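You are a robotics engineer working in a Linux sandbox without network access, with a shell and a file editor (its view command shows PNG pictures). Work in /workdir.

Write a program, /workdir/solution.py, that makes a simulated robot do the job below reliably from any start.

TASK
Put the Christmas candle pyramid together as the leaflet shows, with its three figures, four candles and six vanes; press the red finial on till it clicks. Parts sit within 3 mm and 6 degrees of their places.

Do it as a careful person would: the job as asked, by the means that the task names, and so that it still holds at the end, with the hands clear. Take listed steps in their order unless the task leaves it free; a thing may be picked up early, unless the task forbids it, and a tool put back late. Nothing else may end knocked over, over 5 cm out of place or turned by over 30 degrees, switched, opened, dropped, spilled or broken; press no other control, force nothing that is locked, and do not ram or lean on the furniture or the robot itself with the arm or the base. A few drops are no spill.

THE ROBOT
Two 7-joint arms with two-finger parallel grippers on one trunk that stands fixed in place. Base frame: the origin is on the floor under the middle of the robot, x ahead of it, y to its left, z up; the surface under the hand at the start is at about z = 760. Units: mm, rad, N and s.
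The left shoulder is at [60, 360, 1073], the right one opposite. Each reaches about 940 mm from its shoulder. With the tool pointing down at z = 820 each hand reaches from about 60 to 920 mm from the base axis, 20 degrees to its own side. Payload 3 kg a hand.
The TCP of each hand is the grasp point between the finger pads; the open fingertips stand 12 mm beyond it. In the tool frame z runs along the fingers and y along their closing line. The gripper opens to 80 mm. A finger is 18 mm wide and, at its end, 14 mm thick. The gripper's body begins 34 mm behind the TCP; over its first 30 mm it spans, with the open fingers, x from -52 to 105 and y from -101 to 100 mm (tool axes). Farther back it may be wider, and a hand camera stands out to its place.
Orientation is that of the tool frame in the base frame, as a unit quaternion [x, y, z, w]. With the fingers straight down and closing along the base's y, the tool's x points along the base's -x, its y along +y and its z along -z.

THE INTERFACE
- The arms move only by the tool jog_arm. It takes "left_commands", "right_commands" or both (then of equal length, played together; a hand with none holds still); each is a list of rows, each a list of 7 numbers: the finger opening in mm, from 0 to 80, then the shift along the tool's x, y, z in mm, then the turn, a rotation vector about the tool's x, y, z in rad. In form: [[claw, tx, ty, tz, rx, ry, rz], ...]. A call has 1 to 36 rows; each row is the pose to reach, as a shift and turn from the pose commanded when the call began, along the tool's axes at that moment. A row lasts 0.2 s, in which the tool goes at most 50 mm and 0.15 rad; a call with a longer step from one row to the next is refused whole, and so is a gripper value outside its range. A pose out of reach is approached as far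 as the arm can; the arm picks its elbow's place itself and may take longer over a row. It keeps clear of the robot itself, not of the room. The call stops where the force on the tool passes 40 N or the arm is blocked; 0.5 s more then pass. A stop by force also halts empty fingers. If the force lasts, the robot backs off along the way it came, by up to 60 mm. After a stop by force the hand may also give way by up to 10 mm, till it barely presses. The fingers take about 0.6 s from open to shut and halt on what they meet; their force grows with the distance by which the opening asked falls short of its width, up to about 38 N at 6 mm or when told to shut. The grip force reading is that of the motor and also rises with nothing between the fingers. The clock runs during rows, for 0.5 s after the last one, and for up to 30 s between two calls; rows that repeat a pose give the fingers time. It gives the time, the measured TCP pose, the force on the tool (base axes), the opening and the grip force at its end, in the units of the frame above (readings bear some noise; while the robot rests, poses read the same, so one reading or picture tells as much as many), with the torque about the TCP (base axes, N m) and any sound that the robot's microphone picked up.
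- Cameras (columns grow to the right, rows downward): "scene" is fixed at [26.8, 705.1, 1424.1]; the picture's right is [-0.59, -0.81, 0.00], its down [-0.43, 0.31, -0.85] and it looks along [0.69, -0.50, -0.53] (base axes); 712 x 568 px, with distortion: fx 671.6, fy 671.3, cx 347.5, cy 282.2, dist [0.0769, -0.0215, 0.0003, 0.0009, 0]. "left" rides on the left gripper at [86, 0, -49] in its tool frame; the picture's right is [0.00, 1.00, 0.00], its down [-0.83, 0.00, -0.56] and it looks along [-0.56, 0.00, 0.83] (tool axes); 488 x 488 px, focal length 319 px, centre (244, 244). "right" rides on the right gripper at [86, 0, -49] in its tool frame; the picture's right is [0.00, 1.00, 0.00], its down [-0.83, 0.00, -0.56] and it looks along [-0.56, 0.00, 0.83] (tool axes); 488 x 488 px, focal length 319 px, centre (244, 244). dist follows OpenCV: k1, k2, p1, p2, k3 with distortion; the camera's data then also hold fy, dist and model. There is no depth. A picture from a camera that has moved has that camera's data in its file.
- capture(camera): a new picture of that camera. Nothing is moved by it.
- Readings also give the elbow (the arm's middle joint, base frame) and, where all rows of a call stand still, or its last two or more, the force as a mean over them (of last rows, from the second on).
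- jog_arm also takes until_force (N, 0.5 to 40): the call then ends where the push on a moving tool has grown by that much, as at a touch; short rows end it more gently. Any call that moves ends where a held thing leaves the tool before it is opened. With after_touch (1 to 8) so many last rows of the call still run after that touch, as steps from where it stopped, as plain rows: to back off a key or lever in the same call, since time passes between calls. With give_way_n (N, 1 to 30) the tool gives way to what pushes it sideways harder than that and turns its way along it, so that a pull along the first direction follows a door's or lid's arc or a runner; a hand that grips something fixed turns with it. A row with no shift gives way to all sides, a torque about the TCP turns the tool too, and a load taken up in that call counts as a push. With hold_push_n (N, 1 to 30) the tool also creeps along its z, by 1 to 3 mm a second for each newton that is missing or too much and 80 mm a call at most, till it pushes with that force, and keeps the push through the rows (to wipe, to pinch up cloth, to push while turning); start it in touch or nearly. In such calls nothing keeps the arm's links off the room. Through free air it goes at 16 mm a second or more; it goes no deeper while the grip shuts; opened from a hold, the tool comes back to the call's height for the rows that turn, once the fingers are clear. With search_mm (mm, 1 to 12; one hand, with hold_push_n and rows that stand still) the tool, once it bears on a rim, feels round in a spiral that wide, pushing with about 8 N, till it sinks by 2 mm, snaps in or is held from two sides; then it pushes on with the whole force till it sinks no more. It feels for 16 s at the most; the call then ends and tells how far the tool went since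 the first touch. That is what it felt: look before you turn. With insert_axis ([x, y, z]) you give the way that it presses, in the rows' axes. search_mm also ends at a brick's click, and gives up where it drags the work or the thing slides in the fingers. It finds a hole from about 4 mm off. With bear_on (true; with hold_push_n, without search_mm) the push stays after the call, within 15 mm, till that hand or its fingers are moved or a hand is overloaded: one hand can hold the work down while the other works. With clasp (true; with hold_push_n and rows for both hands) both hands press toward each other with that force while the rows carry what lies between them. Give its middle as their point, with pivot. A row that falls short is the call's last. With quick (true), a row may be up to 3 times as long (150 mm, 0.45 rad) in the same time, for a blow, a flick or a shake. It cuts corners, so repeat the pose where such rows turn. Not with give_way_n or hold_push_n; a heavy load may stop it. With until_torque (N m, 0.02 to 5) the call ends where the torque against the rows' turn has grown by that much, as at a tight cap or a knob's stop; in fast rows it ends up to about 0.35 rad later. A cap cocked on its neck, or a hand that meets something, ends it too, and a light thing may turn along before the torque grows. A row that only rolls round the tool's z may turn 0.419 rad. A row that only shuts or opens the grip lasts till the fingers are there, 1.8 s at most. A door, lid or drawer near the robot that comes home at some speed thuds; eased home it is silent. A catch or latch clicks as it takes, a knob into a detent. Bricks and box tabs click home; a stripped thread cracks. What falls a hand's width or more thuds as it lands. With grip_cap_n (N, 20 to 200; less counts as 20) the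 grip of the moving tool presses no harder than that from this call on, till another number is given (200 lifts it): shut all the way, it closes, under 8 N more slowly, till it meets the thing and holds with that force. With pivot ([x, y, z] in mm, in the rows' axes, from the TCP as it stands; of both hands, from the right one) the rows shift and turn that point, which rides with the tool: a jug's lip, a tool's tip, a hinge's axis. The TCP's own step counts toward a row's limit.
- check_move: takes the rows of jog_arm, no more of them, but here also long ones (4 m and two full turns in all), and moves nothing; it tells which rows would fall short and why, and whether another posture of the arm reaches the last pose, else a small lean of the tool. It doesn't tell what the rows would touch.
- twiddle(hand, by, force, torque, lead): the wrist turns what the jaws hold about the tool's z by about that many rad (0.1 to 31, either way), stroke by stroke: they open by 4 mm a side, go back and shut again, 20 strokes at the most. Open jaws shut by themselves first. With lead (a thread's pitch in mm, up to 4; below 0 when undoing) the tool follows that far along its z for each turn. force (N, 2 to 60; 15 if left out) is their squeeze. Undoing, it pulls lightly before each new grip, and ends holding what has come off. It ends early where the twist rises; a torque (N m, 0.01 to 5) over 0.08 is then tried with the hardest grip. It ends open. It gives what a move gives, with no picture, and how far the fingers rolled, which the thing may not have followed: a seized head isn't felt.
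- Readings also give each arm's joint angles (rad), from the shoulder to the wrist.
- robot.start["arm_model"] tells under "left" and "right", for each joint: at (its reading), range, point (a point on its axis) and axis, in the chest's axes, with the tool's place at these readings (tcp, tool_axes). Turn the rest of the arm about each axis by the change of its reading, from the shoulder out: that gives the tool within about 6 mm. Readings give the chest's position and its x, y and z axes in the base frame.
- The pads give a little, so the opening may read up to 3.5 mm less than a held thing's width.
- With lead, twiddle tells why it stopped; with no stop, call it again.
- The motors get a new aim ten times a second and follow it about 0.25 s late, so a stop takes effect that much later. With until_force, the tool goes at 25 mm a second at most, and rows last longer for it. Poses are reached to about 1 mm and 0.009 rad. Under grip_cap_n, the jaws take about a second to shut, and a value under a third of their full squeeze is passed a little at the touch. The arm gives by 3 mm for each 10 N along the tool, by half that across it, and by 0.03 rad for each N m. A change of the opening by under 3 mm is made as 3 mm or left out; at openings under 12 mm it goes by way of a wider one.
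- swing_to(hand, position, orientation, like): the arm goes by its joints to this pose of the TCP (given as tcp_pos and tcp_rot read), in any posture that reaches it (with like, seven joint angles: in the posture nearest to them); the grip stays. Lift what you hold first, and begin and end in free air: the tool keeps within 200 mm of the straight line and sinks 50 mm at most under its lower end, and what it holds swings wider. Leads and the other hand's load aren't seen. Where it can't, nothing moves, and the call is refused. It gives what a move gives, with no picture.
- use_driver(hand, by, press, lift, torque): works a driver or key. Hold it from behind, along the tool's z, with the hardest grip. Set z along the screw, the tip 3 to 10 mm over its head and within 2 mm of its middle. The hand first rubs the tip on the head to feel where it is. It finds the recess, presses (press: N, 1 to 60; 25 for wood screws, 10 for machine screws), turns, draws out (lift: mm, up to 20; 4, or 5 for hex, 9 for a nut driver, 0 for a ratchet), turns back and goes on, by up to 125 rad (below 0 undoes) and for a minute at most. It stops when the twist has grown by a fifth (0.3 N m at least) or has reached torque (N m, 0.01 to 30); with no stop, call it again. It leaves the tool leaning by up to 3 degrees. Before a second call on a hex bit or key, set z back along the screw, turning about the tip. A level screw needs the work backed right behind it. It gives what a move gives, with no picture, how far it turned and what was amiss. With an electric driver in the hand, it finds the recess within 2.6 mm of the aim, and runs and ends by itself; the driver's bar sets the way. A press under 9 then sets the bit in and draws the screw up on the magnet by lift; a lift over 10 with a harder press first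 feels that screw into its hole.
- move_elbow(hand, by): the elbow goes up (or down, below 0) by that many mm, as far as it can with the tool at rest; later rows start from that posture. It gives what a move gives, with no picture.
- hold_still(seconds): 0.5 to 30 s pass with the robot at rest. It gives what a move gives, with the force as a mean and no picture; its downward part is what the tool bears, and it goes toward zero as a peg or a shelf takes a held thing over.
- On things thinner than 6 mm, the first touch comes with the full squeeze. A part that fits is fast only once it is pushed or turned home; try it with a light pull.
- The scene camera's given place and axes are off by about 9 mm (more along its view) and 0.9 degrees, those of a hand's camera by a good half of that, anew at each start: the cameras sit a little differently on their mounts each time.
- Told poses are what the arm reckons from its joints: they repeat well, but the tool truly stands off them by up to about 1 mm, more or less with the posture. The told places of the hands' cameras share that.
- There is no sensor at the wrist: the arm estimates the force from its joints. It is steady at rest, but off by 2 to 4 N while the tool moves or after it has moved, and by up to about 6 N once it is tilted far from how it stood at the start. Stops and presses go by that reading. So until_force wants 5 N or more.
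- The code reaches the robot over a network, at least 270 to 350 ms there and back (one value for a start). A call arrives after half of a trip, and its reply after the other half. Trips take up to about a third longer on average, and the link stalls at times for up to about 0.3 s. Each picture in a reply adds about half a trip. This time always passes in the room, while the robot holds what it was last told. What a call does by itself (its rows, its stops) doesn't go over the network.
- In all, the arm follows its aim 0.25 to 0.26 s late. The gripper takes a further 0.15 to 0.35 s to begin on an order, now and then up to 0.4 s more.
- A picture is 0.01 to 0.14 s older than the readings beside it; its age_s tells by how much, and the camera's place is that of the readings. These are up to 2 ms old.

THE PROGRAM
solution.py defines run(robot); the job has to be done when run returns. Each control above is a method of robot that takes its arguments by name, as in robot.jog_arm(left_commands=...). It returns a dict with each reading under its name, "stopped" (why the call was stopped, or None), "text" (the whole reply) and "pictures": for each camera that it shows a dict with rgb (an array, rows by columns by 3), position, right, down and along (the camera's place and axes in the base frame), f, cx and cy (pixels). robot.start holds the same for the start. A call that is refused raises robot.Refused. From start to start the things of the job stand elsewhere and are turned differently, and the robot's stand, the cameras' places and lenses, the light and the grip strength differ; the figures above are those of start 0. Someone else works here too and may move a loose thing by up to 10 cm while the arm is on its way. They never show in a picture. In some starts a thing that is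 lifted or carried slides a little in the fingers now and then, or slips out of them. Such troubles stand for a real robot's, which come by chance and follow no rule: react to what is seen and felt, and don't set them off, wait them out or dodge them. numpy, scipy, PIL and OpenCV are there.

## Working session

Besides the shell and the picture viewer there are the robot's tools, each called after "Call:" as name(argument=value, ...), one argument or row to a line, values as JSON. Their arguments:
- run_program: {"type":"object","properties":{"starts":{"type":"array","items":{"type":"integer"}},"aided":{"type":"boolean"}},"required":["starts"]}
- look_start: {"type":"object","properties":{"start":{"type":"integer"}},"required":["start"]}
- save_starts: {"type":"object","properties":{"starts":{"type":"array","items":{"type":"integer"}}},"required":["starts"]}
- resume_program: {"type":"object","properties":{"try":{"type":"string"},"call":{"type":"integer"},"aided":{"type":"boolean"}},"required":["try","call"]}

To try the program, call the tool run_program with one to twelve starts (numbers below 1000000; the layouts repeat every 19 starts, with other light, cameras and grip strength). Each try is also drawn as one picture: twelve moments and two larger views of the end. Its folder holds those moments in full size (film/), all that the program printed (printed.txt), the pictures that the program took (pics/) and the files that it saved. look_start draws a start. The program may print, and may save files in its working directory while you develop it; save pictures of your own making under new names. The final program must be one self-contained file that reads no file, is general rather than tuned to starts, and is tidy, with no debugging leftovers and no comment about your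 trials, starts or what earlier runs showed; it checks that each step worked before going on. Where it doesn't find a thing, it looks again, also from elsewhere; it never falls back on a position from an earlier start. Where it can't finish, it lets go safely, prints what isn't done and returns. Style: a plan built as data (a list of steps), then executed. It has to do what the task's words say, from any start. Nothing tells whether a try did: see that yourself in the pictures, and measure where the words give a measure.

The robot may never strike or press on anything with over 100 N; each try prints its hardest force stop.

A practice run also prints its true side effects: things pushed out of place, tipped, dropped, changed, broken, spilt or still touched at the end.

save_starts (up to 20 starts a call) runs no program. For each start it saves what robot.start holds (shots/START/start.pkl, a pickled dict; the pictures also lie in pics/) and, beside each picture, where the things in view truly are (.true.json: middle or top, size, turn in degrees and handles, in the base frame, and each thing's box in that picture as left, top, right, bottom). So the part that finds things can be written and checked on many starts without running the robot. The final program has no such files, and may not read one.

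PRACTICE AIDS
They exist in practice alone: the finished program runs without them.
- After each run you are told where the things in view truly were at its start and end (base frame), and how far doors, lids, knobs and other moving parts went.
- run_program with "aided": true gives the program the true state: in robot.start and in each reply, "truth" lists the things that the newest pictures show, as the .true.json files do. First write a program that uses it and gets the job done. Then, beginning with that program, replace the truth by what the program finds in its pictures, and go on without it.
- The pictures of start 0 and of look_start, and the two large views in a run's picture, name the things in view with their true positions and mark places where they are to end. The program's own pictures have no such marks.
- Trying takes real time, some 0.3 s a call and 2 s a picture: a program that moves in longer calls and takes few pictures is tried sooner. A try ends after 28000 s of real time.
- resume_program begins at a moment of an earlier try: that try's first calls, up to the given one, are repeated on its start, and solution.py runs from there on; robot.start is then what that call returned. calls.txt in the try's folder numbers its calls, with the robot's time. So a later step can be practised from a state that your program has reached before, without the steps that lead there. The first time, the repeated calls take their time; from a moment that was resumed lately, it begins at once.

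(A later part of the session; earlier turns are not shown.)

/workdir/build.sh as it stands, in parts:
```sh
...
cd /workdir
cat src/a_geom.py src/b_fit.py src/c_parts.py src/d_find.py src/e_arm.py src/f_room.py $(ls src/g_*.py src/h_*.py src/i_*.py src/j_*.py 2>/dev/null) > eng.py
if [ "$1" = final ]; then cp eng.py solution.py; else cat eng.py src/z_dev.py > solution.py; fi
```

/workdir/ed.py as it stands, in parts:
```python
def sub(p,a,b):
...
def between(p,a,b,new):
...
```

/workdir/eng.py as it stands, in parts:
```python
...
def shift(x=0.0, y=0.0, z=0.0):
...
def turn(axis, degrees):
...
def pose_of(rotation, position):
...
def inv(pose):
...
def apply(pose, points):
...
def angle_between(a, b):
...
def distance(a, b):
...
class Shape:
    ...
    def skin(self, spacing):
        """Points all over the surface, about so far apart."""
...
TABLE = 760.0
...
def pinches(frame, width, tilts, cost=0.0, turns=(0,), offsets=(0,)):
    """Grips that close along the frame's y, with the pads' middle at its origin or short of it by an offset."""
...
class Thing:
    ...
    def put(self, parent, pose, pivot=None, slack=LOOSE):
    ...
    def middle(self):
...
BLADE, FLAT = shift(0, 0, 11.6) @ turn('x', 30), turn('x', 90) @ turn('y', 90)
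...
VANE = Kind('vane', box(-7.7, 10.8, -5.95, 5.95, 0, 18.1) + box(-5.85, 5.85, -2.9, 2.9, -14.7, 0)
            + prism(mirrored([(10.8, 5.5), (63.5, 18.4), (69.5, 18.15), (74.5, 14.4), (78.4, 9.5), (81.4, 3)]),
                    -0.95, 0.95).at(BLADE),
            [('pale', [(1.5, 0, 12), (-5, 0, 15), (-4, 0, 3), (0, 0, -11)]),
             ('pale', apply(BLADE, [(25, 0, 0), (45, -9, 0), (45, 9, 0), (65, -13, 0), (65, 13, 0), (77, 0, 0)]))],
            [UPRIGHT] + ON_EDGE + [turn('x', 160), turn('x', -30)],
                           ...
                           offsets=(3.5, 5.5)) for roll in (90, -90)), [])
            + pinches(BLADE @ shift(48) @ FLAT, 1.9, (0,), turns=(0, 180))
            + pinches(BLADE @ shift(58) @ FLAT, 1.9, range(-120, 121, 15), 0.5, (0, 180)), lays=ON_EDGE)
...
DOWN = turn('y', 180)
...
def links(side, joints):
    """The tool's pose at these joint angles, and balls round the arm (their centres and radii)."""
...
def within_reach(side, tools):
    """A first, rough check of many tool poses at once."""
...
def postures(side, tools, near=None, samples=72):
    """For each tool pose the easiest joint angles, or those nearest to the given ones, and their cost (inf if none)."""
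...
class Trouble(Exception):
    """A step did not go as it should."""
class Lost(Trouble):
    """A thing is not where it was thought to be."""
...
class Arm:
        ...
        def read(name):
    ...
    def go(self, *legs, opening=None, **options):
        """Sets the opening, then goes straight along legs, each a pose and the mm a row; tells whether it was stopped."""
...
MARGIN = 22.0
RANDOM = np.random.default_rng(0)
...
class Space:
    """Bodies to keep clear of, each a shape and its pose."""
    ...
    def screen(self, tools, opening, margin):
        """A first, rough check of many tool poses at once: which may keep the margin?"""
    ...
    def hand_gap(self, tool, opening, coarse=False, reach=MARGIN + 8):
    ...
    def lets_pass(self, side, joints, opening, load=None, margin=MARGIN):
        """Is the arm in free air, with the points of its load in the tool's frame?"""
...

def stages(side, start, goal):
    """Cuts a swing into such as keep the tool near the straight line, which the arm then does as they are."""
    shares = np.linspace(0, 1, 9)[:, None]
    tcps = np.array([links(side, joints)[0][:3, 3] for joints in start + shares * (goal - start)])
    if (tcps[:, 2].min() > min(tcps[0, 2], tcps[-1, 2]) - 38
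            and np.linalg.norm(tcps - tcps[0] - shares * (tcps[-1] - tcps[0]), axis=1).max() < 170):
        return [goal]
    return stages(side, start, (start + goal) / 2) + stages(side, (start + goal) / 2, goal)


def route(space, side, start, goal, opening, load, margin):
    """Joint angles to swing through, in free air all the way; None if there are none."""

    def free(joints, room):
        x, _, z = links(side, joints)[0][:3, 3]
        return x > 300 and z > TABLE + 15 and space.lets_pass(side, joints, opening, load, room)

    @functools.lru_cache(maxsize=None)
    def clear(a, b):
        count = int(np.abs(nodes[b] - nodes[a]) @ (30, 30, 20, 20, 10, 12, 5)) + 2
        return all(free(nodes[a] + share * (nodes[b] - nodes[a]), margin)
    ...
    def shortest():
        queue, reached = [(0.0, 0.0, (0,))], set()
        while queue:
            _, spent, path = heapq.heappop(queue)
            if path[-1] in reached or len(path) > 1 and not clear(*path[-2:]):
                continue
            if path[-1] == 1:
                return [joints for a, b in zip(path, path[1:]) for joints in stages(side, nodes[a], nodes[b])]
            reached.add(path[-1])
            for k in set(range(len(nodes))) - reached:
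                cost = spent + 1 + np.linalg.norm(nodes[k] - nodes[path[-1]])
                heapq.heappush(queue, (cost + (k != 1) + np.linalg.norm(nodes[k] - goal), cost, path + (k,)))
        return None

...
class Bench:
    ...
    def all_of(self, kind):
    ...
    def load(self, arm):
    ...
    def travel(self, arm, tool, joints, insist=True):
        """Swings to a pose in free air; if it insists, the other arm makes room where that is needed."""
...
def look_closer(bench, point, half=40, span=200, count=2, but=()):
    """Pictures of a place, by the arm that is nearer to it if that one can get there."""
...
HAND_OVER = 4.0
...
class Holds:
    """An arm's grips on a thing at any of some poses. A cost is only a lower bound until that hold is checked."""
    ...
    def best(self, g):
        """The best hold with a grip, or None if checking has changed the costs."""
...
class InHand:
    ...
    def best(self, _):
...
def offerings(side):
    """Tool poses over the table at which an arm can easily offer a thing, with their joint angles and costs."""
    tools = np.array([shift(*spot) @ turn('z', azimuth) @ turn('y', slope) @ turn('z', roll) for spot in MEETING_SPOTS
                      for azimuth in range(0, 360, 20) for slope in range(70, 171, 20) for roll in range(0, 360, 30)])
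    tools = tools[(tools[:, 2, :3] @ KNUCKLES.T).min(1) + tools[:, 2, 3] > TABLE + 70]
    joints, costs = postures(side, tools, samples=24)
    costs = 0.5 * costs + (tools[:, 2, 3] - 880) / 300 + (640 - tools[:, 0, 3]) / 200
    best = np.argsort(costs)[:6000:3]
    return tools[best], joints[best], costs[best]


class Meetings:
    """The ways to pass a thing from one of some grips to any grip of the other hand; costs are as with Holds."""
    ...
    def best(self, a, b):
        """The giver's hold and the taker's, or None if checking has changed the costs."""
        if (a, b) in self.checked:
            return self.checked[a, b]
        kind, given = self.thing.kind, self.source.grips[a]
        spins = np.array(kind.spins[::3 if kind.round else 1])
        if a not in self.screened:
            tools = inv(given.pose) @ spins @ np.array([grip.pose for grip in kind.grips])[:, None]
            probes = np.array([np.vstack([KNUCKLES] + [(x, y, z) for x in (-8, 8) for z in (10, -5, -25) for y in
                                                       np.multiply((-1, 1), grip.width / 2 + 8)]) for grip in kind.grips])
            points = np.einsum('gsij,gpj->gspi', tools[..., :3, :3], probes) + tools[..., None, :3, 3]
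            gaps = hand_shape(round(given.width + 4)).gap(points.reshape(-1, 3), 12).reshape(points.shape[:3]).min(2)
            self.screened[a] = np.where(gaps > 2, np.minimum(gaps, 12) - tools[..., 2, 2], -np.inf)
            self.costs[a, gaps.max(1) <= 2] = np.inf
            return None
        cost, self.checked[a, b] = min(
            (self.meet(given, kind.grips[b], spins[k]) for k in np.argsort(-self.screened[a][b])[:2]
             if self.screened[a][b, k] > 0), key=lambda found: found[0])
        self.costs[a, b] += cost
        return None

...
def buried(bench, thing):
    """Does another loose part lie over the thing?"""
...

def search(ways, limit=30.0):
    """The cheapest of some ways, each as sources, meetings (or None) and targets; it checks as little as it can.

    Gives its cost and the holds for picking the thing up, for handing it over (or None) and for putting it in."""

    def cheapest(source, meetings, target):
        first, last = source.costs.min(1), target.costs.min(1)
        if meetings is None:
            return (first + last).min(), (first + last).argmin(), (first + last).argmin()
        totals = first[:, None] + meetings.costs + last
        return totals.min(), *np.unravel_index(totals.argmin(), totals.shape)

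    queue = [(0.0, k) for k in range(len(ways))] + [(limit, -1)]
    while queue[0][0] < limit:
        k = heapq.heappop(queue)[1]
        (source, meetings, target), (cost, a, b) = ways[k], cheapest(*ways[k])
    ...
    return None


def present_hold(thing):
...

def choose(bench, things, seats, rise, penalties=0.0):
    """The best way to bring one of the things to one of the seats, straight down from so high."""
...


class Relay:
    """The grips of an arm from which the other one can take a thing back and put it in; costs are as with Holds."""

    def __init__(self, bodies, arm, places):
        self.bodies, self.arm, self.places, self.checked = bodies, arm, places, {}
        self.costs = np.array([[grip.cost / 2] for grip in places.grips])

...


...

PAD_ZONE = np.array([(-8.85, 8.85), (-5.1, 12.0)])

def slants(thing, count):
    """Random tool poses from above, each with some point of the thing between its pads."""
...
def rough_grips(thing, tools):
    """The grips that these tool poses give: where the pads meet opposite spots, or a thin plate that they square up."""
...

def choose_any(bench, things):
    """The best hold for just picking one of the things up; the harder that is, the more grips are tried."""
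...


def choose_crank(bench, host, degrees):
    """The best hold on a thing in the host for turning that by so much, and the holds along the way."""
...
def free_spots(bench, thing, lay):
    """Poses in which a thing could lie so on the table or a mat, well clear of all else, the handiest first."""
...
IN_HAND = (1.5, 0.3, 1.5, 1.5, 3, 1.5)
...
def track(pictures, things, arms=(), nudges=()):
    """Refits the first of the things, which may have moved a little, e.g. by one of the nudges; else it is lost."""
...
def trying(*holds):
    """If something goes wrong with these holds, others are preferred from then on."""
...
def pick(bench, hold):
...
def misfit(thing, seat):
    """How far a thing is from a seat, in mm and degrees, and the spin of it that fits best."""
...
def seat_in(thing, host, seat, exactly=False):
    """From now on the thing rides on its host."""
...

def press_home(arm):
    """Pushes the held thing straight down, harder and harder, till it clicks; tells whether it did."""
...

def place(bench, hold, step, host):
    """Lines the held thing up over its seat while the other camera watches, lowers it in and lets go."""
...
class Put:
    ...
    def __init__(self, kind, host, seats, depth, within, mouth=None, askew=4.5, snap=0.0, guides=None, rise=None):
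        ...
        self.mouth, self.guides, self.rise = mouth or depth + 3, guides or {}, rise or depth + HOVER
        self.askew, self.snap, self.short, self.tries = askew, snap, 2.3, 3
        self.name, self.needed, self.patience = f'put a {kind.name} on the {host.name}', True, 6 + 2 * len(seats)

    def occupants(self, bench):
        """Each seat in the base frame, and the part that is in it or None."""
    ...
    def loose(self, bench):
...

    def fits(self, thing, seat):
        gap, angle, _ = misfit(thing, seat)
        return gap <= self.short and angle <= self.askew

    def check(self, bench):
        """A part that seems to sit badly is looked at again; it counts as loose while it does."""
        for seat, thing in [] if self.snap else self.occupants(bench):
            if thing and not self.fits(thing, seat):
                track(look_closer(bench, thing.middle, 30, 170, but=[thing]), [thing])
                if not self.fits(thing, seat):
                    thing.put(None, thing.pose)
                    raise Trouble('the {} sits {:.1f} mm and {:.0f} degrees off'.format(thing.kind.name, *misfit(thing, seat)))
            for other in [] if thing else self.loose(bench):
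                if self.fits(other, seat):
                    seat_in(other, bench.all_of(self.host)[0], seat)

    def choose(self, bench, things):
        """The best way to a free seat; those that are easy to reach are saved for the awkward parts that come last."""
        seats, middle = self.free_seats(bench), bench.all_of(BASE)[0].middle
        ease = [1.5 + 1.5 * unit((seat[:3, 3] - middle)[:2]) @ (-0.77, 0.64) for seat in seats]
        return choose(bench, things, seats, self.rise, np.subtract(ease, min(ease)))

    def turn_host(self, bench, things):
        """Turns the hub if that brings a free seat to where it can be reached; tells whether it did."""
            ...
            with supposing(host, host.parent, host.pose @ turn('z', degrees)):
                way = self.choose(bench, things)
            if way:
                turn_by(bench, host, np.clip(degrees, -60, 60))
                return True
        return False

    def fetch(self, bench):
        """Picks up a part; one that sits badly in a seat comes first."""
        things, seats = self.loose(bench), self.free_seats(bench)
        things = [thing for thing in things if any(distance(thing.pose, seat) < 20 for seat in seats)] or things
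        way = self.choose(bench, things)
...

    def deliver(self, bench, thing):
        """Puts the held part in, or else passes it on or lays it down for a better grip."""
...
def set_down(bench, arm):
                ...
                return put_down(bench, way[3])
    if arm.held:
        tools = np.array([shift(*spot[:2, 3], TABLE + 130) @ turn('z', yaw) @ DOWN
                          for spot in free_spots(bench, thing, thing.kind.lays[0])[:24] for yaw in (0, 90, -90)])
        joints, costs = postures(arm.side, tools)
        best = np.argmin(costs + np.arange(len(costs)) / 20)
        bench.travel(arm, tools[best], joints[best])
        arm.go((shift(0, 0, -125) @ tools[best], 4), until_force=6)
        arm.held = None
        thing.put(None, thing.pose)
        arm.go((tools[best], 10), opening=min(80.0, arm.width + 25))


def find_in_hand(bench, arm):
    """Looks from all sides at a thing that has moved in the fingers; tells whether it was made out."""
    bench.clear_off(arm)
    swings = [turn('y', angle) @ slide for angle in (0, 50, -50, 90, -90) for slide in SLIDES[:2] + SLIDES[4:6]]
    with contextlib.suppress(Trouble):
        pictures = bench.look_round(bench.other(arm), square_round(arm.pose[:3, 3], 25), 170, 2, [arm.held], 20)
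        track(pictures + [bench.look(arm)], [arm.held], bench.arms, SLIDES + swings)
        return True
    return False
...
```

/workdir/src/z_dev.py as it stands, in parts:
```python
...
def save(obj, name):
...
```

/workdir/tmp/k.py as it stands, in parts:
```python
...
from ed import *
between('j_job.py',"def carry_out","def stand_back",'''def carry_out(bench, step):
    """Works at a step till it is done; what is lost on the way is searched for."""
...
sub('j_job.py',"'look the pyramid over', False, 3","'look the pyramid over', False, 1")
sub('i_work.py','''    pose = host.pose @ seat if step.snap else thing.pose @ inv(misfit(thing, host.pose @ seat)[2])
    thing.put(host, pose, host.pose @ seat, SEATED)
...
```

Call:
resume_program(
  try="027_start70",
  call=627,
)

```text
start 70: the program ran to its end; ended at 1377 s after 81 calls; force stops 0; side effects: pyr vane0 on the floor; picture: runs/032_start70/film.png
truly, at the start (base frame, mm): pyramid base middle [770.0, 20.0, 776.0], turned -90.0 degrees; pyramid turntable middle [700.0, 250.0, 785.0], turned -90.0 degrees; pyramid spindle middle [848.0, 413.0, 874.0], turned -90.0 degrees; little bear middle [785.0, 395.0, 786.0], turned 81.0 degrees; little spruce middle [592.0, 272.0, 793.0], turned -82.0 degrees; little spruce middle [672.0, 420.0, 803.0], turned -165.0 degrees; turned pillar middle [848.0, 457.0, 849.0], turned -90.0 degrees; turned pillar middle [848.0, 369.0, 849.0], turned -90.0 degrees; cross beam middle [643.0, -440.0, 776.0], turned -138.0 degrees; pyramid candle middle [848.0, 325.0, 807.0], turned -90.0 degrees; pyramid candle middle [848.0, 281.0, 807.0], turned -90.0 degrees; pyramid candle middle [848.0, 237.0, 807.0], turned -90.0 degrees; pyramid candle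 middle [848.0, 193.0, 807.0], turned -90.0 degrees; rotor hub middle [594.0, -21.0, 773.0], turned -6.0 degrees; rotor vane middle [644.0, -201.0, 780.0], turned 31.0 degrees; rotor vane middle [783.0, -182.0, 780.0], turned -113.0 degrees
truly, at the end (base frame, mm): pyramid base middle [770.0, 20.0, 776.0], turned -90.0 degrees; pyramid turntable middle [770.0, 20.0, 797.0], turned -93.0 degrees; pyramid spindle middle [770.0, 20.0, 870.0], turned -125.0 degrees; little bear middle [730.0, 20.0, 802.0], turned -92.0 degrees; little spruce middle [792.0, 53.0, 819.0], turned 19.0 degrees; little spruce middle [789.0, -15.0, 819.0], turned 83.0 degrees; turned pillar middle [770.0, 98.0, 843.0], turned -136.0 degrees; turned pillar middle [770.0, -58.0, 843.0], turned -143.0 degrees; cross beam middle [770.0, 20.0, 914.0], turned -90.0 degrees; pyramid candle middle [836.0, -46.0, 817.0], turned -148.0 degrees; pyramid candle middle [704.0, -46.0, 817.0], turned -72.0 degrees; pyramid candle middle [704.0, 86.0, 817.0], turned -106.0 degrees; pyramid candle middle [836.0, 86.0, 817.0], turned -128.0 degrees; rotor hub middle [770.0, 20.0, 951.0], turned -97.0 degrees; rotor vane middle [450.0, -1480.0, 10.0], turned 2.0 degrees; rotor vane middle [784.0, -183.0, 780.0], turned -113.0 degrees
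away there refused it found no way there; nothing moved
away back t 1.9 expected 1.2 err 0.02 
half1 t 4.2 expected 3.2 err 0.10 
half2 refused it found no way there; nothing moved
q6+0.15 refused it found no way there; nothing moved
q6+0.30 refused it found no way there; nothing moved
q6+0.50 t 6.6 expected 5.3 err 0.03 
 refused it found no way there; nothing moved
roll q5 0.0 q6 -0.2 t 2.1 expected 2.0 err 0.08 
 refused it found no way there; nothing moved
roll q5 0.7 q6 -0.2 t 2.0 expected 1.6 err 0.43 
 refused it found no way there; nothing moved
roll q5 1.4 q6 -0.2 t 3.4 expected 2.5 err 0.08 
 refused it found no way there; nothing moved
roll q5 0.0 q6 0.0 refused it found no way there; nothing moved
 refused it found no way there; nothing moved
roll q5 0.7 q6 0.0 refused it found no way there; nothing moved
 refused it found no way there; nothing moved
roll q5 1.4 q6 0.0 t 1.4 expected 1.4 err 0.06 
roll q5 0.0 q6 0.2 t 5.8 expected 5.2 err 0.09 
 refused it found no way there; nothing moved
roll q5 0.7 q6 0.2 t 2.0 expected 2.0 err 0.01 
 refused it found no way there; nothing moved
roll q5 1.4 q6 0.2 t 2.0 expected 2.1 err 0.09 
roll q5 0.0 q6 0.4 t 5.3 expected 5.2 err 0.01 
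roll q5 0.7 q6 0.4 t 5.8 expected 5.3 err 0.03 
 refused it found no way there; nothing moved
roll q5 1.4 q6 0.4 t 2.0 expected 2.1 err 0.02 
empty there t 5.2 expected 5.4 err 0.11 
empty back t 5.3 expected 5.4 err 0.12
```

```bash
cd /workdir && cat runs/032_start70/printed.txt
```

```text
away there refused it found no way there; nothing moved
away back t 1.9 expected 1.2 err 0.02 
half1 t 4.2 expected 3.2 err 0.10 
half2 refused it found no way there; nothing moved
q6+0.15 refused it found no way there; nothing moved
q6+0.30 refused it found no way there; nothing moved
q6+0.50 t 6.6 expected 5.3 err 0.03 
 refused it found no way there; nothing moved
roll q5 0.0 q6 -0.2 t 2.1 expected 2.0 err 0.08 
 refused it found no way there; nothing moved
roll q5 0.7 q6 -0.2 t 2.0 expected 1.6 err 0.43 
 refused it found no way there; nothing moved
roll q5 1.4 q6 -0.2 t 3.4 expected 2.5 err 0.08 
 refused it found no way there; nothing moved
roll q5 0.0 q6 0.0 refused it found no way there; nothing moved
 refused it found no way there; nothing moved
roll q5 0.7 q6 0.0 refused it found no way there; nothing moved
 refused it found no way there; nothing moved
roll q5 1.4 q6 0.0 t 1.4 expected 1.4 err 0.06 
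roll q5 0.0 q6 0.2 t 5.8 expected 5.2 err 0.09 
 refused it found no way there; nothing moved
roll q5 0.7 q6 0.2 t 2.0 expected 2.0 err 0.01 
 refused it found no way there; nothing moved
roll q5 1.4 q6 0.2 t 2.0 expected 2.1 err 0.09 
roll q5 0.0 q6 0.4 t 5.3 expected 5.2 err 0.01 
roll q5 0.7 q6 0.4 t 5.8 expected 5.3 err 0.03 
 refused it found no way there; nothing moved
roll q5 1.4 q6 0.4 t 2.0 expected 2.1 err 0.02 
empty there t 5.2 expected 5.4 err 0.11 
empty back t 5.3 expected 5.4 err 0.12 
```

```bash
cd /workdir && cat > tmp/x70.py <<'E'

import pickle
def run(robot):
    q0=np.array(robot.start['right_joint angles']); now=[q0]; rec=[]; rng=np.random.default_rng(1)
    def sw(q,side='right'):
        T=links(side,q)[0]
        try: r=robot.swing_to(hand=side,position=T[:3,3].tolist(),like=q.tolist(),orientation=Rotation.from_matrix(T[:3,:3]).as_quat().tolist())
        except robot.Refused as e: rec.append((now[0],q,None,0,str(e))); now.append(None); return
        g=np.array(r[side+'_joint angles']); rec.append((now[0],q,g,r['time']-t0,r['text'])); now[0]=g
        return r
    up=np.array([0,-0.5,0,0,0,0,0.]); away=np.array([-0.7,0,0,0,0,0,0.]); t0=0
    sw(q0+up*.3); sw(q0+up*.6+away*.5); sw(q0+up+away); rec.clear()
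    lo=np.array([-0.9,-0.2,-0.4,1.3,-2.0,0.0,-3.3]); hi=np.array([-0.3,0.3,0.4,2.2,2.0,2.2,1.8])
    while len(rec)<330:
        q=rng.uniform(lo,hi); keep=rng.random(7)<0.45; q=np.where(keep,now[0],q)
        q=now[0]+(q-now[0])*rng.choice([0.35,0.6,1,1])
        Ts=[links('right',now[0]+f*(q-now[0]))[0] for f in np.linspace(0,1,9)]
        if min(T[2,3] for T in Ts[1:])<1000 or min(T[0,3] for T in Ts)<300 or len(stages('right',now[0],q))>1 or np.abs(q-now[0]).max()<0.3: continue
        t0=robot.hold_still(seconds=0.5)['time']
        r=sw(q)
        if r and r['right_grip_width']<0.6: print('lost at',len(rec)); break
    pickle.dump(rec,open('rec.pkl','wb'))
E
cat eng.py tmp/x70.py > solution.py
```

```text
(no output)
```

Call:
resume_program(
  try="027_start70",
  call=627,
)

```text
start 70: the simulator could not run this start; take another
```

```bash
cd /workdir; cat tmp/plot.py; cat > tmp/an_sw3.py <<'E'
import sys; sys.path.insert(0,'.')
from eng import *
import pickle
np.set_printoptions(precision=2,suppress=True,linewidth=220)
rec=pickle.load(open('runs/033_start70/rec.pkl','rb'))
print(len(rec),'refused',sum(r[2] is None for r in rec),set(r[4] for r in rec if r[2] is None))
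F=[]
for q0,q,g,t,txt in rec:
    e=q if g is None else g
    Ts=np.array([links('right',q0+f*(e-q0))[0] for f in np.linspace(0,1,21)])
    up0=Ts[0,2,:3]; up1=Ts[-1,2,:3]
    ups=Ts[:,2,:3]
    tilt0=np.degrees(np.arccos(np.clip(ups@up0,-1,1)))
    tilt1=np.degrees(np.arccos(np.clip(ups@up1,-1,1)))
    lean=np.degrees(np.arccos(-Ts[:,2,2]))
    F.append((np.abs(e-q0).max(),np.nan if g is None else t-1.15-1.32*np.abs(e-q0).max(),tilt0[-1],tilt0.max()-tilt0[-1],(tilt0+tilt1).max()-tilt0[-1],lean.max()-max(lean[0],lean[-1]),angle_between(Ts[0],Ts[-1]),0 if g is None else np.abs(g-q).max()))
F=np.array(F); np.save('tmp/F.npy',F)
print(np.histogram(F[:,1][~np.isnan(F[:,1])],np.arange(-0.5,5,0.25)))
for k in np.argsort(-np.nan_to_num(F[:,1],nan=9))[:45]: print(rec[k][0],rec[k][1],F[k])
E
python tmp/an_sw3.py
```

```text
import cv2,numpy as np
def scatter(x,y,c=None,w=760,h=560,xl='',yl=''):
    im=np.full((h,w,3),255,'u1'); x=np.array(x,float); y=np.array(y,float)
    X=lambda v:int(50+(v-x.min())/(np.ptp(x)+1e-9)*(w-70)); Y=lambda v:int(h-35-(v-y.min())/(np.ptp(y)+1e-9)*(h-50))
    for v in np.linspace(x.min(),x.max(),7): cv2.line(im,(X(v),0),(X(v),h-30),(230,230,230)); cv2.putText(im,'%.2f'%v,(X(v)-18,h-15),0,.4,(0,0,0))
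    for v in np.linspace(y.min(),y.max(),7): cv2.line(im,(45,Y(v)),(w,Y(v)),(230,230,230)); cv2.putText(im,'%.2f'%v,(2,Y(v)+4),0,.4,(0,0,0))
    c=np.zeros(len(x)) if c is None else np.array(c,float); col=cv2.applyColorMap((255*(c-c.min())/(np.ptp(c)+1e-9)).astype('u1')[:,None],cv2.COLORMAP_JET)[:,0]
    for a,b,k in zip(x,y,col): cv2.circle(im,(X(a),Y(b)),2,tuple(int(v) for v in k),-1)
    cv2.putText(im,xl+' / '+yl,(60,14),0,.5,(0,0,0)); return imTraceback (most recent call last):
  File "/workdir/tmp/an_sw3.py", line 5, in <module>
    rec=pickle.load(open('runs/033_start70/rec.pkl','rb'))
                    ~~~~^^^^^^^^^^^^^^^^^^^^^^^^^^^^^^^^^
FileNotFoundError: [Errno 2] No such file or directory: 'runs/033_start70/rec.pkl'
```

```bash
cd /workdir && cp -r src tmp/src_ctx9
cat > tmp/e9.py <<'E'
import sys; sys.path.insert(0,'.')
from ed import *
# loaded swings in short stages
between('f_room.py','def stages(','def route(','''def stages(side, start, goal, loaded):
    """Cuts a swing into such as the arm does as they are: near the straight line, and with a load turning it little."""
    shares = np.linspace(0, 1, 9)[:, None]
    tools = np.array([links(side, joints)[0] for joints in start + shares * (goal - start)])
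    tcps, turning = tools[:, :3, 3], sum(map(angle_between, tools, tools[1:]))
    count = int(max(turning / 30, np.abs(goal - start).max() / 0.9)) + 1 if loaded else 1
    if (tcps[:, 2].min() < min(tcps[0, 2], tcps[-1, 2]) - 38
            or np.linalg.norm(tcps - tcps[0] - shares * (tcps[-1] - tcps[0]), axis=1).max() > 170):
        count = max(count, 2)
    cuts = np.linspace(start, goal, count + 1)
    return [goal] if count == 1 else [joints for a, b in zip(cuts, cuts[1:]) for joints in stages(side, a, b, loaded)]


''')
sub('f_room.py','''    """Joint angles to swing through, in free air all the way; None if there are none."""
''','''    """Joint angles to swing through, in free air all the way; None if there are none. Loads keep low over the table."""
''')
sub('f_room.py','''        queue, reached = [(0.0, 0.0, (0,))], set()
''','''        queue, reached = [(0.0, 0.0, (0,))], set()
        x, _, z = np.array([links(side, joints)[0][:3, 3] for joints in nodes]).T
        risk = (np.maximum(610 - x, 0) / 30 + np.maximum(z - 930, 0) / 80) * (load is not None) * (np.arange(len(x)) > 1)
''')
sub('f_room.py','for joints in stages(side, nodes[a], nodes[b])]','for joints in stages(side, nodes[a], nodes[b], load is not None)]')
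sub('f_room.py','''                return [joints for a, b in zip(path, path[1:]) for joints in stages(side, nodes[a], nodes[b], load is not None)]''',
'''                return [joints for a, b in zip(path, path[1:])
                        for joints in stages(side, nodes[a], nodes[b], load is not None)]''')
sub('f_room.py','cost = spent + 1 + np.linalg.norm(nodes[k] - nodes[path[-1]])','cost = spent + 1 + risk[k] + np.linalg.norm(nodes[k] - nodes[path[-1]])')
# a grip on the block's ends
sub('c_parts.py','''            + pinches(BLADE @ shift(48) @ FLAT''','''            + pinches(BLADE @ shift(1.55, 0, 11), 18.5, (-8, 0, 8), 3.0, (90, 270))
            + pinches(BLADE @ shift(48) @ FLAT''')
# meetings reckon with the settled grip
s=open('src/h_plan.py').read(); s=s.replace('inv(given.pose)','inv(given.settled)'); open('src/h_plan.py','w').write(s)
sub('h_plan.py','costs = 0.5 * costs + (tools[:, 2, 3] - 880) / 300 + (640 - tools[:, 0, 3]) / 200','costs = 0.5 * costs + (tools[:, 2, 3] - 880) / 200 + (640 - tools[:, 0, 3]) / 120')
s=open('src/h_plan.py').read()
i=s.index('PAD_ZONE = '); j=s.index('def choose_any('); k=s.index('def choose_crank(')
rough=s[i:j]; s=s[:i]+s[k:]
i=s.index('def search(')
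s=s[:i]+rough+'''def socketed(bench, thing):
    """Does the thing stand in a hole, where a skew grip would jam it?"""
    return Space(bench.bodies([thing])).gap(apply(thing.pose, thing.shape.skin(4)), reach=0) < -3


def best_holds(sources, limit):
    """The holds of some sources that cost less than the limit, the cheapest first and each unlike those before."""
    while sources:
        source = min(sources, key=lambda source: source.costs.min())
        if source.costs.min() > limit:
            return
        hold = source.best(source.costs.min(1).argmin())
        if hold:
            yield hold
            source.costs[(np.einsum('gkij,ij->gkj', source.tools[..., :3, :3], hold.tool[:3, :3]).min(-1) > 0.94)
                         & (np.linalg.norm(source.tools[..., :3, 3] - hold.tool[:3, 3], axis=-1) < 12)] = np.inf


def pickings(bench, things, count):
    """Each arm's holds on each of the things: with their usual grips, or with the best from so many random tool poses."""
    for thing, arm in itertools.product(things, bench.arms):
        holds = functools.partial(Holds, bench.bodies([thing]), arm, thing, [thing.pose], penalties=6 * buried(bench, thing))
        if not count:
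            yield holds(thing.kind.grips)
        elif not socketed(bench, thing):
            tools = slants(thing, count)
            tools = tools[within_reach(arm.side, tools)]
            tools = tools[Space(bench.bodies([thing])).screen(tools, 14, 1)][:12000]
            grips = [grip for k in range(0, len(tools), 200) for grip in rough_grips(thing, tools[k:k + 200])]
            found = list(itertools.islice(best_holds([holds(grips, spins=[np.eye(4)])], 20), 8)) if grips else []
            if found:
                yield holds([hold.grip for hold in found], spins=[np.eye(4)])


def choose_any(bench, things):
    """The best hold for just picking one of the things up; the harder that is, the more grips are tried."""
    return next((hold for count, limit in ((0, 6), (40000, 10), (0, 30), (400000, 30))
                 for hold in best_holds(list(pickings(bench, things, count)), limit)), None)


'''+s[i:]
open('src/h_plan.py','w').write(s)
sub('h_plan.py','''    while queue[0][0] < limit:
''','''    while queue[0][0] < limit and sum(len(meetings.checked) for _, meetings, _ in ways if meetings) < 250:
''')
between('h_plan.py','def choose(bench','class Relay','''def choose(bench, things, seats, rise, penalties=0.0, count=0):
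    """The best way to bring one of the things to one of the seats, straight down from so high.

    Given a count, it is picked up with one of so many random grips, and then passed on once or twice."""
    bodies, held = bench.bodies(things if len(things) == 1 else ()), things[0].parent in bench.arms
    sources = [present_hold(things[0])] if held else list(pickings(bench, things, count))
    places = {arm: Holds(bodies, arm, things[0], seats, sources[0].grips if arm is things[0].parent else things[0].kind.grips,
                         rise, penalties) for arm in bench.arms}
    relays = {arm: Relay(bodies, arm, places[bench.other(arm)]) for arm in bench.arms}
    ways = []
    for source in sources:
        taker = bench.other(source.arm)
        meetings = Meetings(bodies, source, taker)
        ways += [(source, meetings, relays[taker]) if count else (source, None, places[source.arm]),
                 (source, meetings, places[taker])]
    return search(ways)


''')
sub('h_plan.py','self.costs = np.array([[grip.cost / 2] for grip in places.grips])','self.costs = np.array([[grip.cost / 2 + 2 * HAND_OVER] for grip in places.grips])')
# the job
between('j_job.py','    def fits(','    def choose(','''    def fits(self, thing, seat):
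        """A part can't sink into its seat or shift much there, so what counts most is whether it stands proud."""
        gap, angle, spin = misfit(thing, seat)
        proud = thing.middle[2] - apply(seat @ spin, thing.shape.middle)[2]
        return proud <= self.proud and gap <= 5 and angle <= self.askew

    def check(self, bench):
        """A part that seems to sit badly is looked at again; it counts as loose while it does."""
        host = bench.all_of(self.host)[0]
        for k, (seat, thing) in enumerate([] if self.snap else self.occupants(bench)):
            if thing and not self.fits(thing, seat):
                track(look_closer(bench, thing.middle, 30, 170, 3, [thing]), [thing, host])
                seat = host.pose @ self.seats[k]
                if not self.fits(thing, seat):
                    thing.put(None, thing.pose)
                    raise Trouble('the {} sits {:.1f} mm and {:.0f} degrees off'.format(thing.kind.name, *misfit(thing, seat)))
            for other in [] if thing else self.loose(bench):
                if self.fits(other, seat):
                    seat_in(other, host, seat)

''')
sub('j_job.py','self.askew, self.snap, self.short, self.tries = askew, snap, 2.3, 3','self.askew, self.snap, self.short, self.tries = askew, snap, 2.3, 3\n        self.proud = self.short + depth / 50')
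sub('j_job.py','def choose(self, bench, things):','def choose(self, bench, things, count=0):')
sub('j_job.py','np.subtract(ease, min(ease)))','np.subtract(ease, min(ease)), count)')
between('j_job.py','        way = self.choose(bench, things)\n        if way or not','    def deliver(','''        way = self.choose(bench, things)
        if way or not self.turn_host(bench, things):
            way = way or self.kind is VANE and self.choose(bench, things, 30000)
            hold = way[1] if way else choose_any(bench, things)
            if not hold:
                raise Lost(RANDOM.choice(things), 'cannot be picked up as it seems to lie')
            with trying(hold):
                pick(bench, hold)

''')
between('j_job.py','    if arm.held:\n        tools = np.array','def find_in_hand','''    if arm.held:
        hangs = [turn('z', yaw) @ pose for pose in (pose_of(arm.pose[:3, :3], (0, 0, 0)), DOWN) for yaw in (0, 45, -45, 90, -90)]
        tools = np.array([shift(*spot[:2, 3], TABLE + 130) @ hang for spot in free_spots(bench, thing, thing.kind.lays[0])[:40]
                          for hang in hangs if hang[2, 2] < -0.7]).reshape(-1, 4, 4)
        space, load, others = bench.space(arm), bench.load(arm), Space(bench.bodies()[1:])
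        joints, costs = postures(arm.side, tools)
        for k in np.argsort(costs + np.arange(len(costs)) / 40)[:150]:
            if (costs[k] < np.inf and space.lets_pass(arm.side, joints[k], arm.width, load)
                    and others.hand_gap(shift(0, 0, -100) @ tools[k], arm.width + 25, True) > 0
                    and route(space, arm.side, arm.joints, joints[k], arm.width, load, MARGIN - 6)):
                bench.travel(arm, tools[k], joints[k])
                break
        above = arm.pose
        arm.go((shift(0, 0, TABLE + 5 - above[2, 3]) @ above, 4), until_force=6)
        arm.held = None
        thing.put(None, thing.pose)
        arm.go((above, 10), opening=min(80.0, arm.width + 25))


''')
between('i_work.py','def press_home(','def place(','''def push_till_click(arm):
    """Pushes straight down, harder and harder, but no farther than a snap goes; tells whether it clicked."""
    start, clicked = arm.pose, False
    for depth in (9, 13, 18, 24, 32):
        stopped = arm.go((shift(0, 0, -depth) @ start, 1.0), yields=50, until_force=30)
        clicked = any(sound in arm.reply['text'].partition('heard')[2] for sound in ('snap', 'click'))
        if clicked or stopped or distance(start, arm.pose) > 6:
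            break
    arm.go((arm.pose, 3), yields=50)
    return clicked


def press_home(arm):
    """Presses the held finial on; if it slides in the fingers instead, they take it by its cone. Tells whether it clicked."""
    finial, pose = arm.held, arm.held.pose
    if push_till_click(arm):
        return True
    arm.held = None
    arm.go((pose_of(arm.pose[:3, :3], apply(pose, (0, 0, 34))), 3), opening=arm.width + 7)
    arm.go(opening=0.0)
    finial.put(arm, pose, arm.pose, IN_HAND)
    clicked = push_till_click(arm)
    arm.held = finial
    return clicked


''')
E
python tmp/e9.py && ./build.sh && grep -n "def pose_of" -A6 eng.py && grep -n "def gap" -A16 eng.py | head -40
export OMP_NUM_THREADS=1 OPENBLAS_NUM_THREADS=1; A="027_start76 027_start78 027_start79 023_start62 023_start64 023_start66 027_start77 027_start80 023_start63 023_start65"; B="027_start73 027_start75 027_start71 023_start67 023_start68 027_start69 027_start70 027_start72 027_start74"; (timeout 280 python p2.py $A -s vane > tmp/oa.txt 2>&1 & timeout 280 python p2.py $B -s vane > tmp/ob.txt 2>&1; wait); cat tmp/oa.txt tmp/ob.txt | grep -E 'start|ROUGH|FAIL|DOWN|Error|w18|CRANK' | cut -c1-230
```

```text
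30:def pose_of(rotation, position):
31-    pose = np.eye(4)
32-    pose[:3, :3], pose[:3, 3] = rotation, position
33-    return pose
34-
35-
36-def from_vector(vector):
123:    def gap(self, points, reach=np.inf):
124-        """About how far each point is from the shape, below 0 inside; beyond the reach only roughly."""
125-        self._prepare()
126-        x, y, z = (np.abs(points[:, k] - self.middle[k]) - (self.high[k] - self.middle[k]) for k in range(3))
127-        gaps = np.maximum(np.maximum(x, y), z)
128-        near = gaps < reach
129-        if near.any():
130-            heights = self._planes[:, :3] @ points[near].T + self._planes[:, 3:]
131-            gaps[near] = np.min([group.max(0) for group in np.split(heights, self._starts[1:])], axis=0)
132-        return gaps
133-
134-    @functools.lru_cache(maxsize=200)
135-    def skin(self, spacing):
136-        """Points all over the surface, about so far apart."""
137-        corners, others = [], []
138-        for solid in self.solids:
139-            corners.append(solid)
--
1034:    def gap(self, points, keep=0.0, reach=MARGIN + 8):
1035-        """The least room between the bodies and balls of radius keep round the points, up to the reach."""
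1036-        bound = reach + np.max(keep)
1037-        near = ((self.low < points.max(0) + bound) & (self.high > points.min(0) - bound)).all(1)
1038-        return min([reach] + [(self.bodies[k][0].gap(apply(self.backs[k], points), bound) - keep).min()
1039-                              for k in np.flatnonzero(near)])
1040-
1041-    def screen(self, tools, opening, margin):
1042-        """A first, rough check of many tool poses at once: which may keep the margin?"""
1043-        if len(tools) > 10000:
1044-            return np.concatenate([self.screen(half, opening, margin) for half in np.array_split(tools, 2)])
1045-        probes = np.vstack([KNUCKLES] + [(0, side * (opening / 2 + 8), 10) for side in (-1, 1) if opening])
1046-        points = (tools[:, :3] @ np.c_[probes, np.ones(len(probes))].T).transpose(1, 0, 2)
1047-        lows, highs, passed = points.min(2).T - margin, points.max(2).T + margin, np.ones(len(tools), bool)
1048-        for (shape, _), back, low, high in zip(self.bodies, self.backs, self.low, self.high):
1049-            near = passed & ((low < highs) & (high > lows)).all(1)
1050-            gaps = shape.gap(apply(back, points[:, near].reshape(3, -1).T), margin)
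start 027_start76 by 120
vane       3s (813,-52 t2) r[w18 o34 at [ 2 -7 24] lean 30 az 272] => l[w2 o18 at [58  3 13] lean 60 az 120] -> az29 lean 59/119 o15
vane       7s (880,-277 t75) r[w2 o30 at [ 65 -14   7] lean 28 az 208] ROUGH skew 34 => l[w12 o28 at [ 5  0 16] lean 85 az 96] -> az89 lean 0/272 o15
vane       5s (793,-372 t62) r[w2 o21 at [ 29 -12  10] lean 23 az 246] ROUGH skew 38 => l[w2 o18 at [60  2 13] lean 86 az 117] -> az149 lean 69/190 o15
start 027_start78 by 119
vane       9s (714,-219 t75) r[w2 o26 at [ 64 -13   6] lean 21 az 183] ROUGH skew 24 => l[w12 o28 at [ 4  0 15] lean 86 az 97] -> az329 lean 10/149 o9
vane       6s (839,-403 t149) r[w13 o29 at [  2   2 -22] lean 21 az 225] ROUGH skew 0 => l[w2 o18 at [61  1 12] lean 54 az 151] -> az89 lean 82/102 o15
vane       5s (845,-49 t74) r[w2 o28 at [32 -9 11] lean 26 az 224] ROUGH skew 40 => l[w2 o18 at [61 -1 11] lean 33 az 120] -> az149 lean 97/136 o15
start 027_start79 by 18
vane       9s (586,-232 t89) r[w2 o20 at [ 67 -11   6] lean 23 az 159] ROUGH skew 7 => l[w12 o28 at [ 5  0 15] lean 80 az 67] -> az89 lean 0/186 o15
start 023_start62 by 120
vane       1s (836,-66 t74) r[w18 o34 at [ 2 -8 24] lean 37 az 195] => l[w2 o18 at [60  3 13] lean 71 az 111] -> az90 lean 64/146 o15
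vane       4s (902,-305 t80) r[w2 o24 at [ 32 -10   8] lean 38 az 215] ROUGH skew 22 => l[w2 o18 at [61 -1 11] lean 40 az 121] -> az150 lean 97/136 o15
start 023_start64 by 120
vane      15s (726,-348 t74) r[w2 o22 at [ 67 -15   5] lean 29 az 187] ROUGH skew 16 => l[w12 o28 at [ 5  0 16] lean 89 az 92] -> az270 lean 0/234 o15
vane      11s (706,-150 t74) r[w2 o22 at [ 67 -17   4] lean 30 az 145] ROUGH skew 16 => l[w12 o28 at [ 5  0 16] lean 76 az 70] -> az90 lean 0/46 o15
vane       5s (827,-372 t75) r[w2 o29 at [ 39 -11  10] lean 31 az 163] ROUGH skew 36 => l[w12 o28 at [ 5  0 16] lean 82 az 180] -> az150 lean 0/191 o15
start 023_start66 by -30
vane       8s (809,-520 t90) r[w2 o20 at [ 67 -12   5] lean 31 az 203] ROUGH skew 6 => l[w12 o28 at [ 6  0 15] lean 105 az 90] -> az90 lean 9/90 o15
vane       6s (826,-394 t75) r[w2 o25 at [ 67 -12   6] lean 25 az 159] ROUGH skew 20 => l[w12 o28 at [ 5  0 16] lean 107 az 105] -> az150 lean 0/217 o15
start 027_start77 by -30
vane       6s (735,-517 t78) r[w2 o23 at [ 60 -15   5] lean 26 az 206] ROUGH skew 17 => l[w12 o28 at [ 5  0 16] lean 74 az 69] -> az149 lean 0/148 o15
start 027_start80 by 20
vane       7s (703,-478 t78) r[w2 o23 at [ 52 -13   6] lean 26 az 182] ROUGH skew 19 => l[w12 o28 at [ 5  0 16] lean 60 az 66] -> az149 lean 0/55 o15
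start 023_start63 by 20
vane       2s (719,-475 t74) r[w18 o34 at [ 2 -7 24] lean 45 az 274] => l[w2 o18 at [58  3 13] lean 90 az 130] -> az89 lean 60/179 o15
vane       5s (860,-433 t25) r[w13 o29 at [-7  0 17] lean 20 az 148] ROUGH skew 0 => l[w2 o18 at [61 -2 11] lean 81 az 111] -> az149 lean 104/123 o15
start 023_start65 by 120
vane       2s (776,-316 t40) r[w18 o34 at [ 2 -7 24] lean 11 az 256] => l[w2 o18 at [58  3 13] lean 64 az 174] -> az29 lean 59/119 o15
vane       2s (804,-56 t2) r[w18 o34 at [ 2 -7 24] lean 30 az 276] => l[w2 o18 at [58  3 13] lean 60 az 120] -> az89 lean 59/179 o15
start 027_start73 by 21
vane       6s (741,-464 t89) r[w2 o21 at [ 51 -11   6] lean 24 az 205] ROUGH skew 9 => l[w12 o28 at [ 5  0 15] lean 99 az 105] -> az149 lean 0/252 o15
start 027_start75 by 20
vane       2s (921,-347 t90) r[w2 o20 at [ 69 -11   6] lean 23 az 180] ROUGH skew 6 => l[w12 o28 at [ 5  0 15] lean 45 az 73] -> az149 lean 0/67 o15
start 027_start71 by 120
vane       2s (793,-57 t2) r[w18 o34 at [ 2 -7 24] lean 30 az 274] => l[w2 o18 at [58  3 13] lean 40 az 120] -> az89 lean 59/179 o15
vane       3s (902,-257 t74) r[w20 o36 at [  0 -12  17] lean 38 az 192] ROUGH skew 0 => l[w2 o18 at [60  2 13] lean 56 az 125] -> az149 lean 69/190 o15
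start 023_start67 by 19
vane      10s (699,-471 t75) r[w2 o26 at [ 63 -11   7] lean 27 az 145] ROUGH skew 21 => l[w12 o28 at [ 4  0 15] lean 95 az 43] -> az329 lean 10/149 o9
vane       8s (841,-437 t73) r[w2 o23 at [ 37 -14   8] lean 26 az 245] ROUGH skew 30 => l[w2 o18 at [61  1 12] lean 73 az 100] -> az89 lean 82/103 o15
vane       3s (853,-260 t72) r[w2 o25 at [ 63 -14   6] lean 33 az 240] ROUGH skew 21 => l[w12 o28 at [ 4  0 15] lean 76 az 43] -> az149 lean 10/329 o9
start 023_start68 by 19
vane       7s (825,-161 t95) r[w2 o20 at [ 65 -10   6] lean 19 az 228] ROUGH skew 5 => l[w12 o28 at [ 4  0 15] lean 89 az 94] -> az329 lean 9/149 o9
vane       5s (801,-429 t4) r[w12 o28 at [-14   0  22] lean 23 az 233] ROUGH skew 0 => l[w2 o18 at [61 -2 11] lean 79 az 115] -> az149 lean 104/123 o15
start 027_start69 by 70
vane       2s (760,-265 t42) r[w18 o34 at [ 2 -7 24] lean 12 az 96] => l[w2 o18 at [58  3 13] lean 90 az 130] -> az29 lean 60/119 o15
vane       9s (715,-177 t75) r[w2 o24 at [ 68 -13   6] lean 25 az 211] ROUGH skew 20 => l[w12 o28 at [ 5  0 15] lean 81 az 66] -> az89 lean 0/230 o15
vane       5s (823,-419 t79) r[w2 o29 at [79 -9 10] lean 47 az 221] ROUGH skew 35 => l[w12 o28 at [ 5  0 16] lean 34 az 182] -> az149 lean 0/336 o15
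start 027_start70 by 19
vane       2s (645,-203 t74) r[w18 o34 at [ 2 -7 24] lean 45 az 125] => l[w2 o18 at [58  3 13] lean 90 az 130] -> az89 lean 59/179 o15
vane       4s (782,-182 t75) r[w2 o25 at [ 62 -20   6] lean 18 az 232] ROUGH skew 40 => l[w12 o28 at [ 5  0 15] lean 42 az 148] -> az149 lean 0/193 o15
start 027_start72 by 119
vane      11s (714,-178 t75) r[w2 o22 at [ 66 -16   4] lean 33 az 155] ROUGH skew 13 => l[w12 o28 at [ 5  0 16] lean 68 az 63] -> az29 lean 0/276 o15
vane       5s (835,-291 t74) r[w2 o24 at [ 64 -15   5] lean 26 az 164] ROUGH skew 23 => l[w12 o28 at [ 5  0 16] lean 79 az 181] -> az89 lean 0/332 o15
vane       2s (904,-136 t123) r[w13 o29 at [ -2   6 -20] lean 38 az 156] ROUGH skew 0 => l[w12 o28 at [ 5  0 16] lean 113 az 109] -> az149 lean 0/134 o15
start 027_start74 by 119
vane       2s (809,-57 t1) r[w18 o34 at [ 2 -7 24] lean 30 az 274] => l[w2 o18 at [58  3 13] lean 60 az 120] -> az89 lean 60/179 o15
vane       6s (726,-349 t72) r[w2 o25 at [ 64 -16   5] lean 26 az 185] ROUGH skew 25 => l[w12 o28 at [ 5  0 16] lean 67 az 63] -> az149 lean 0/141 o15
```

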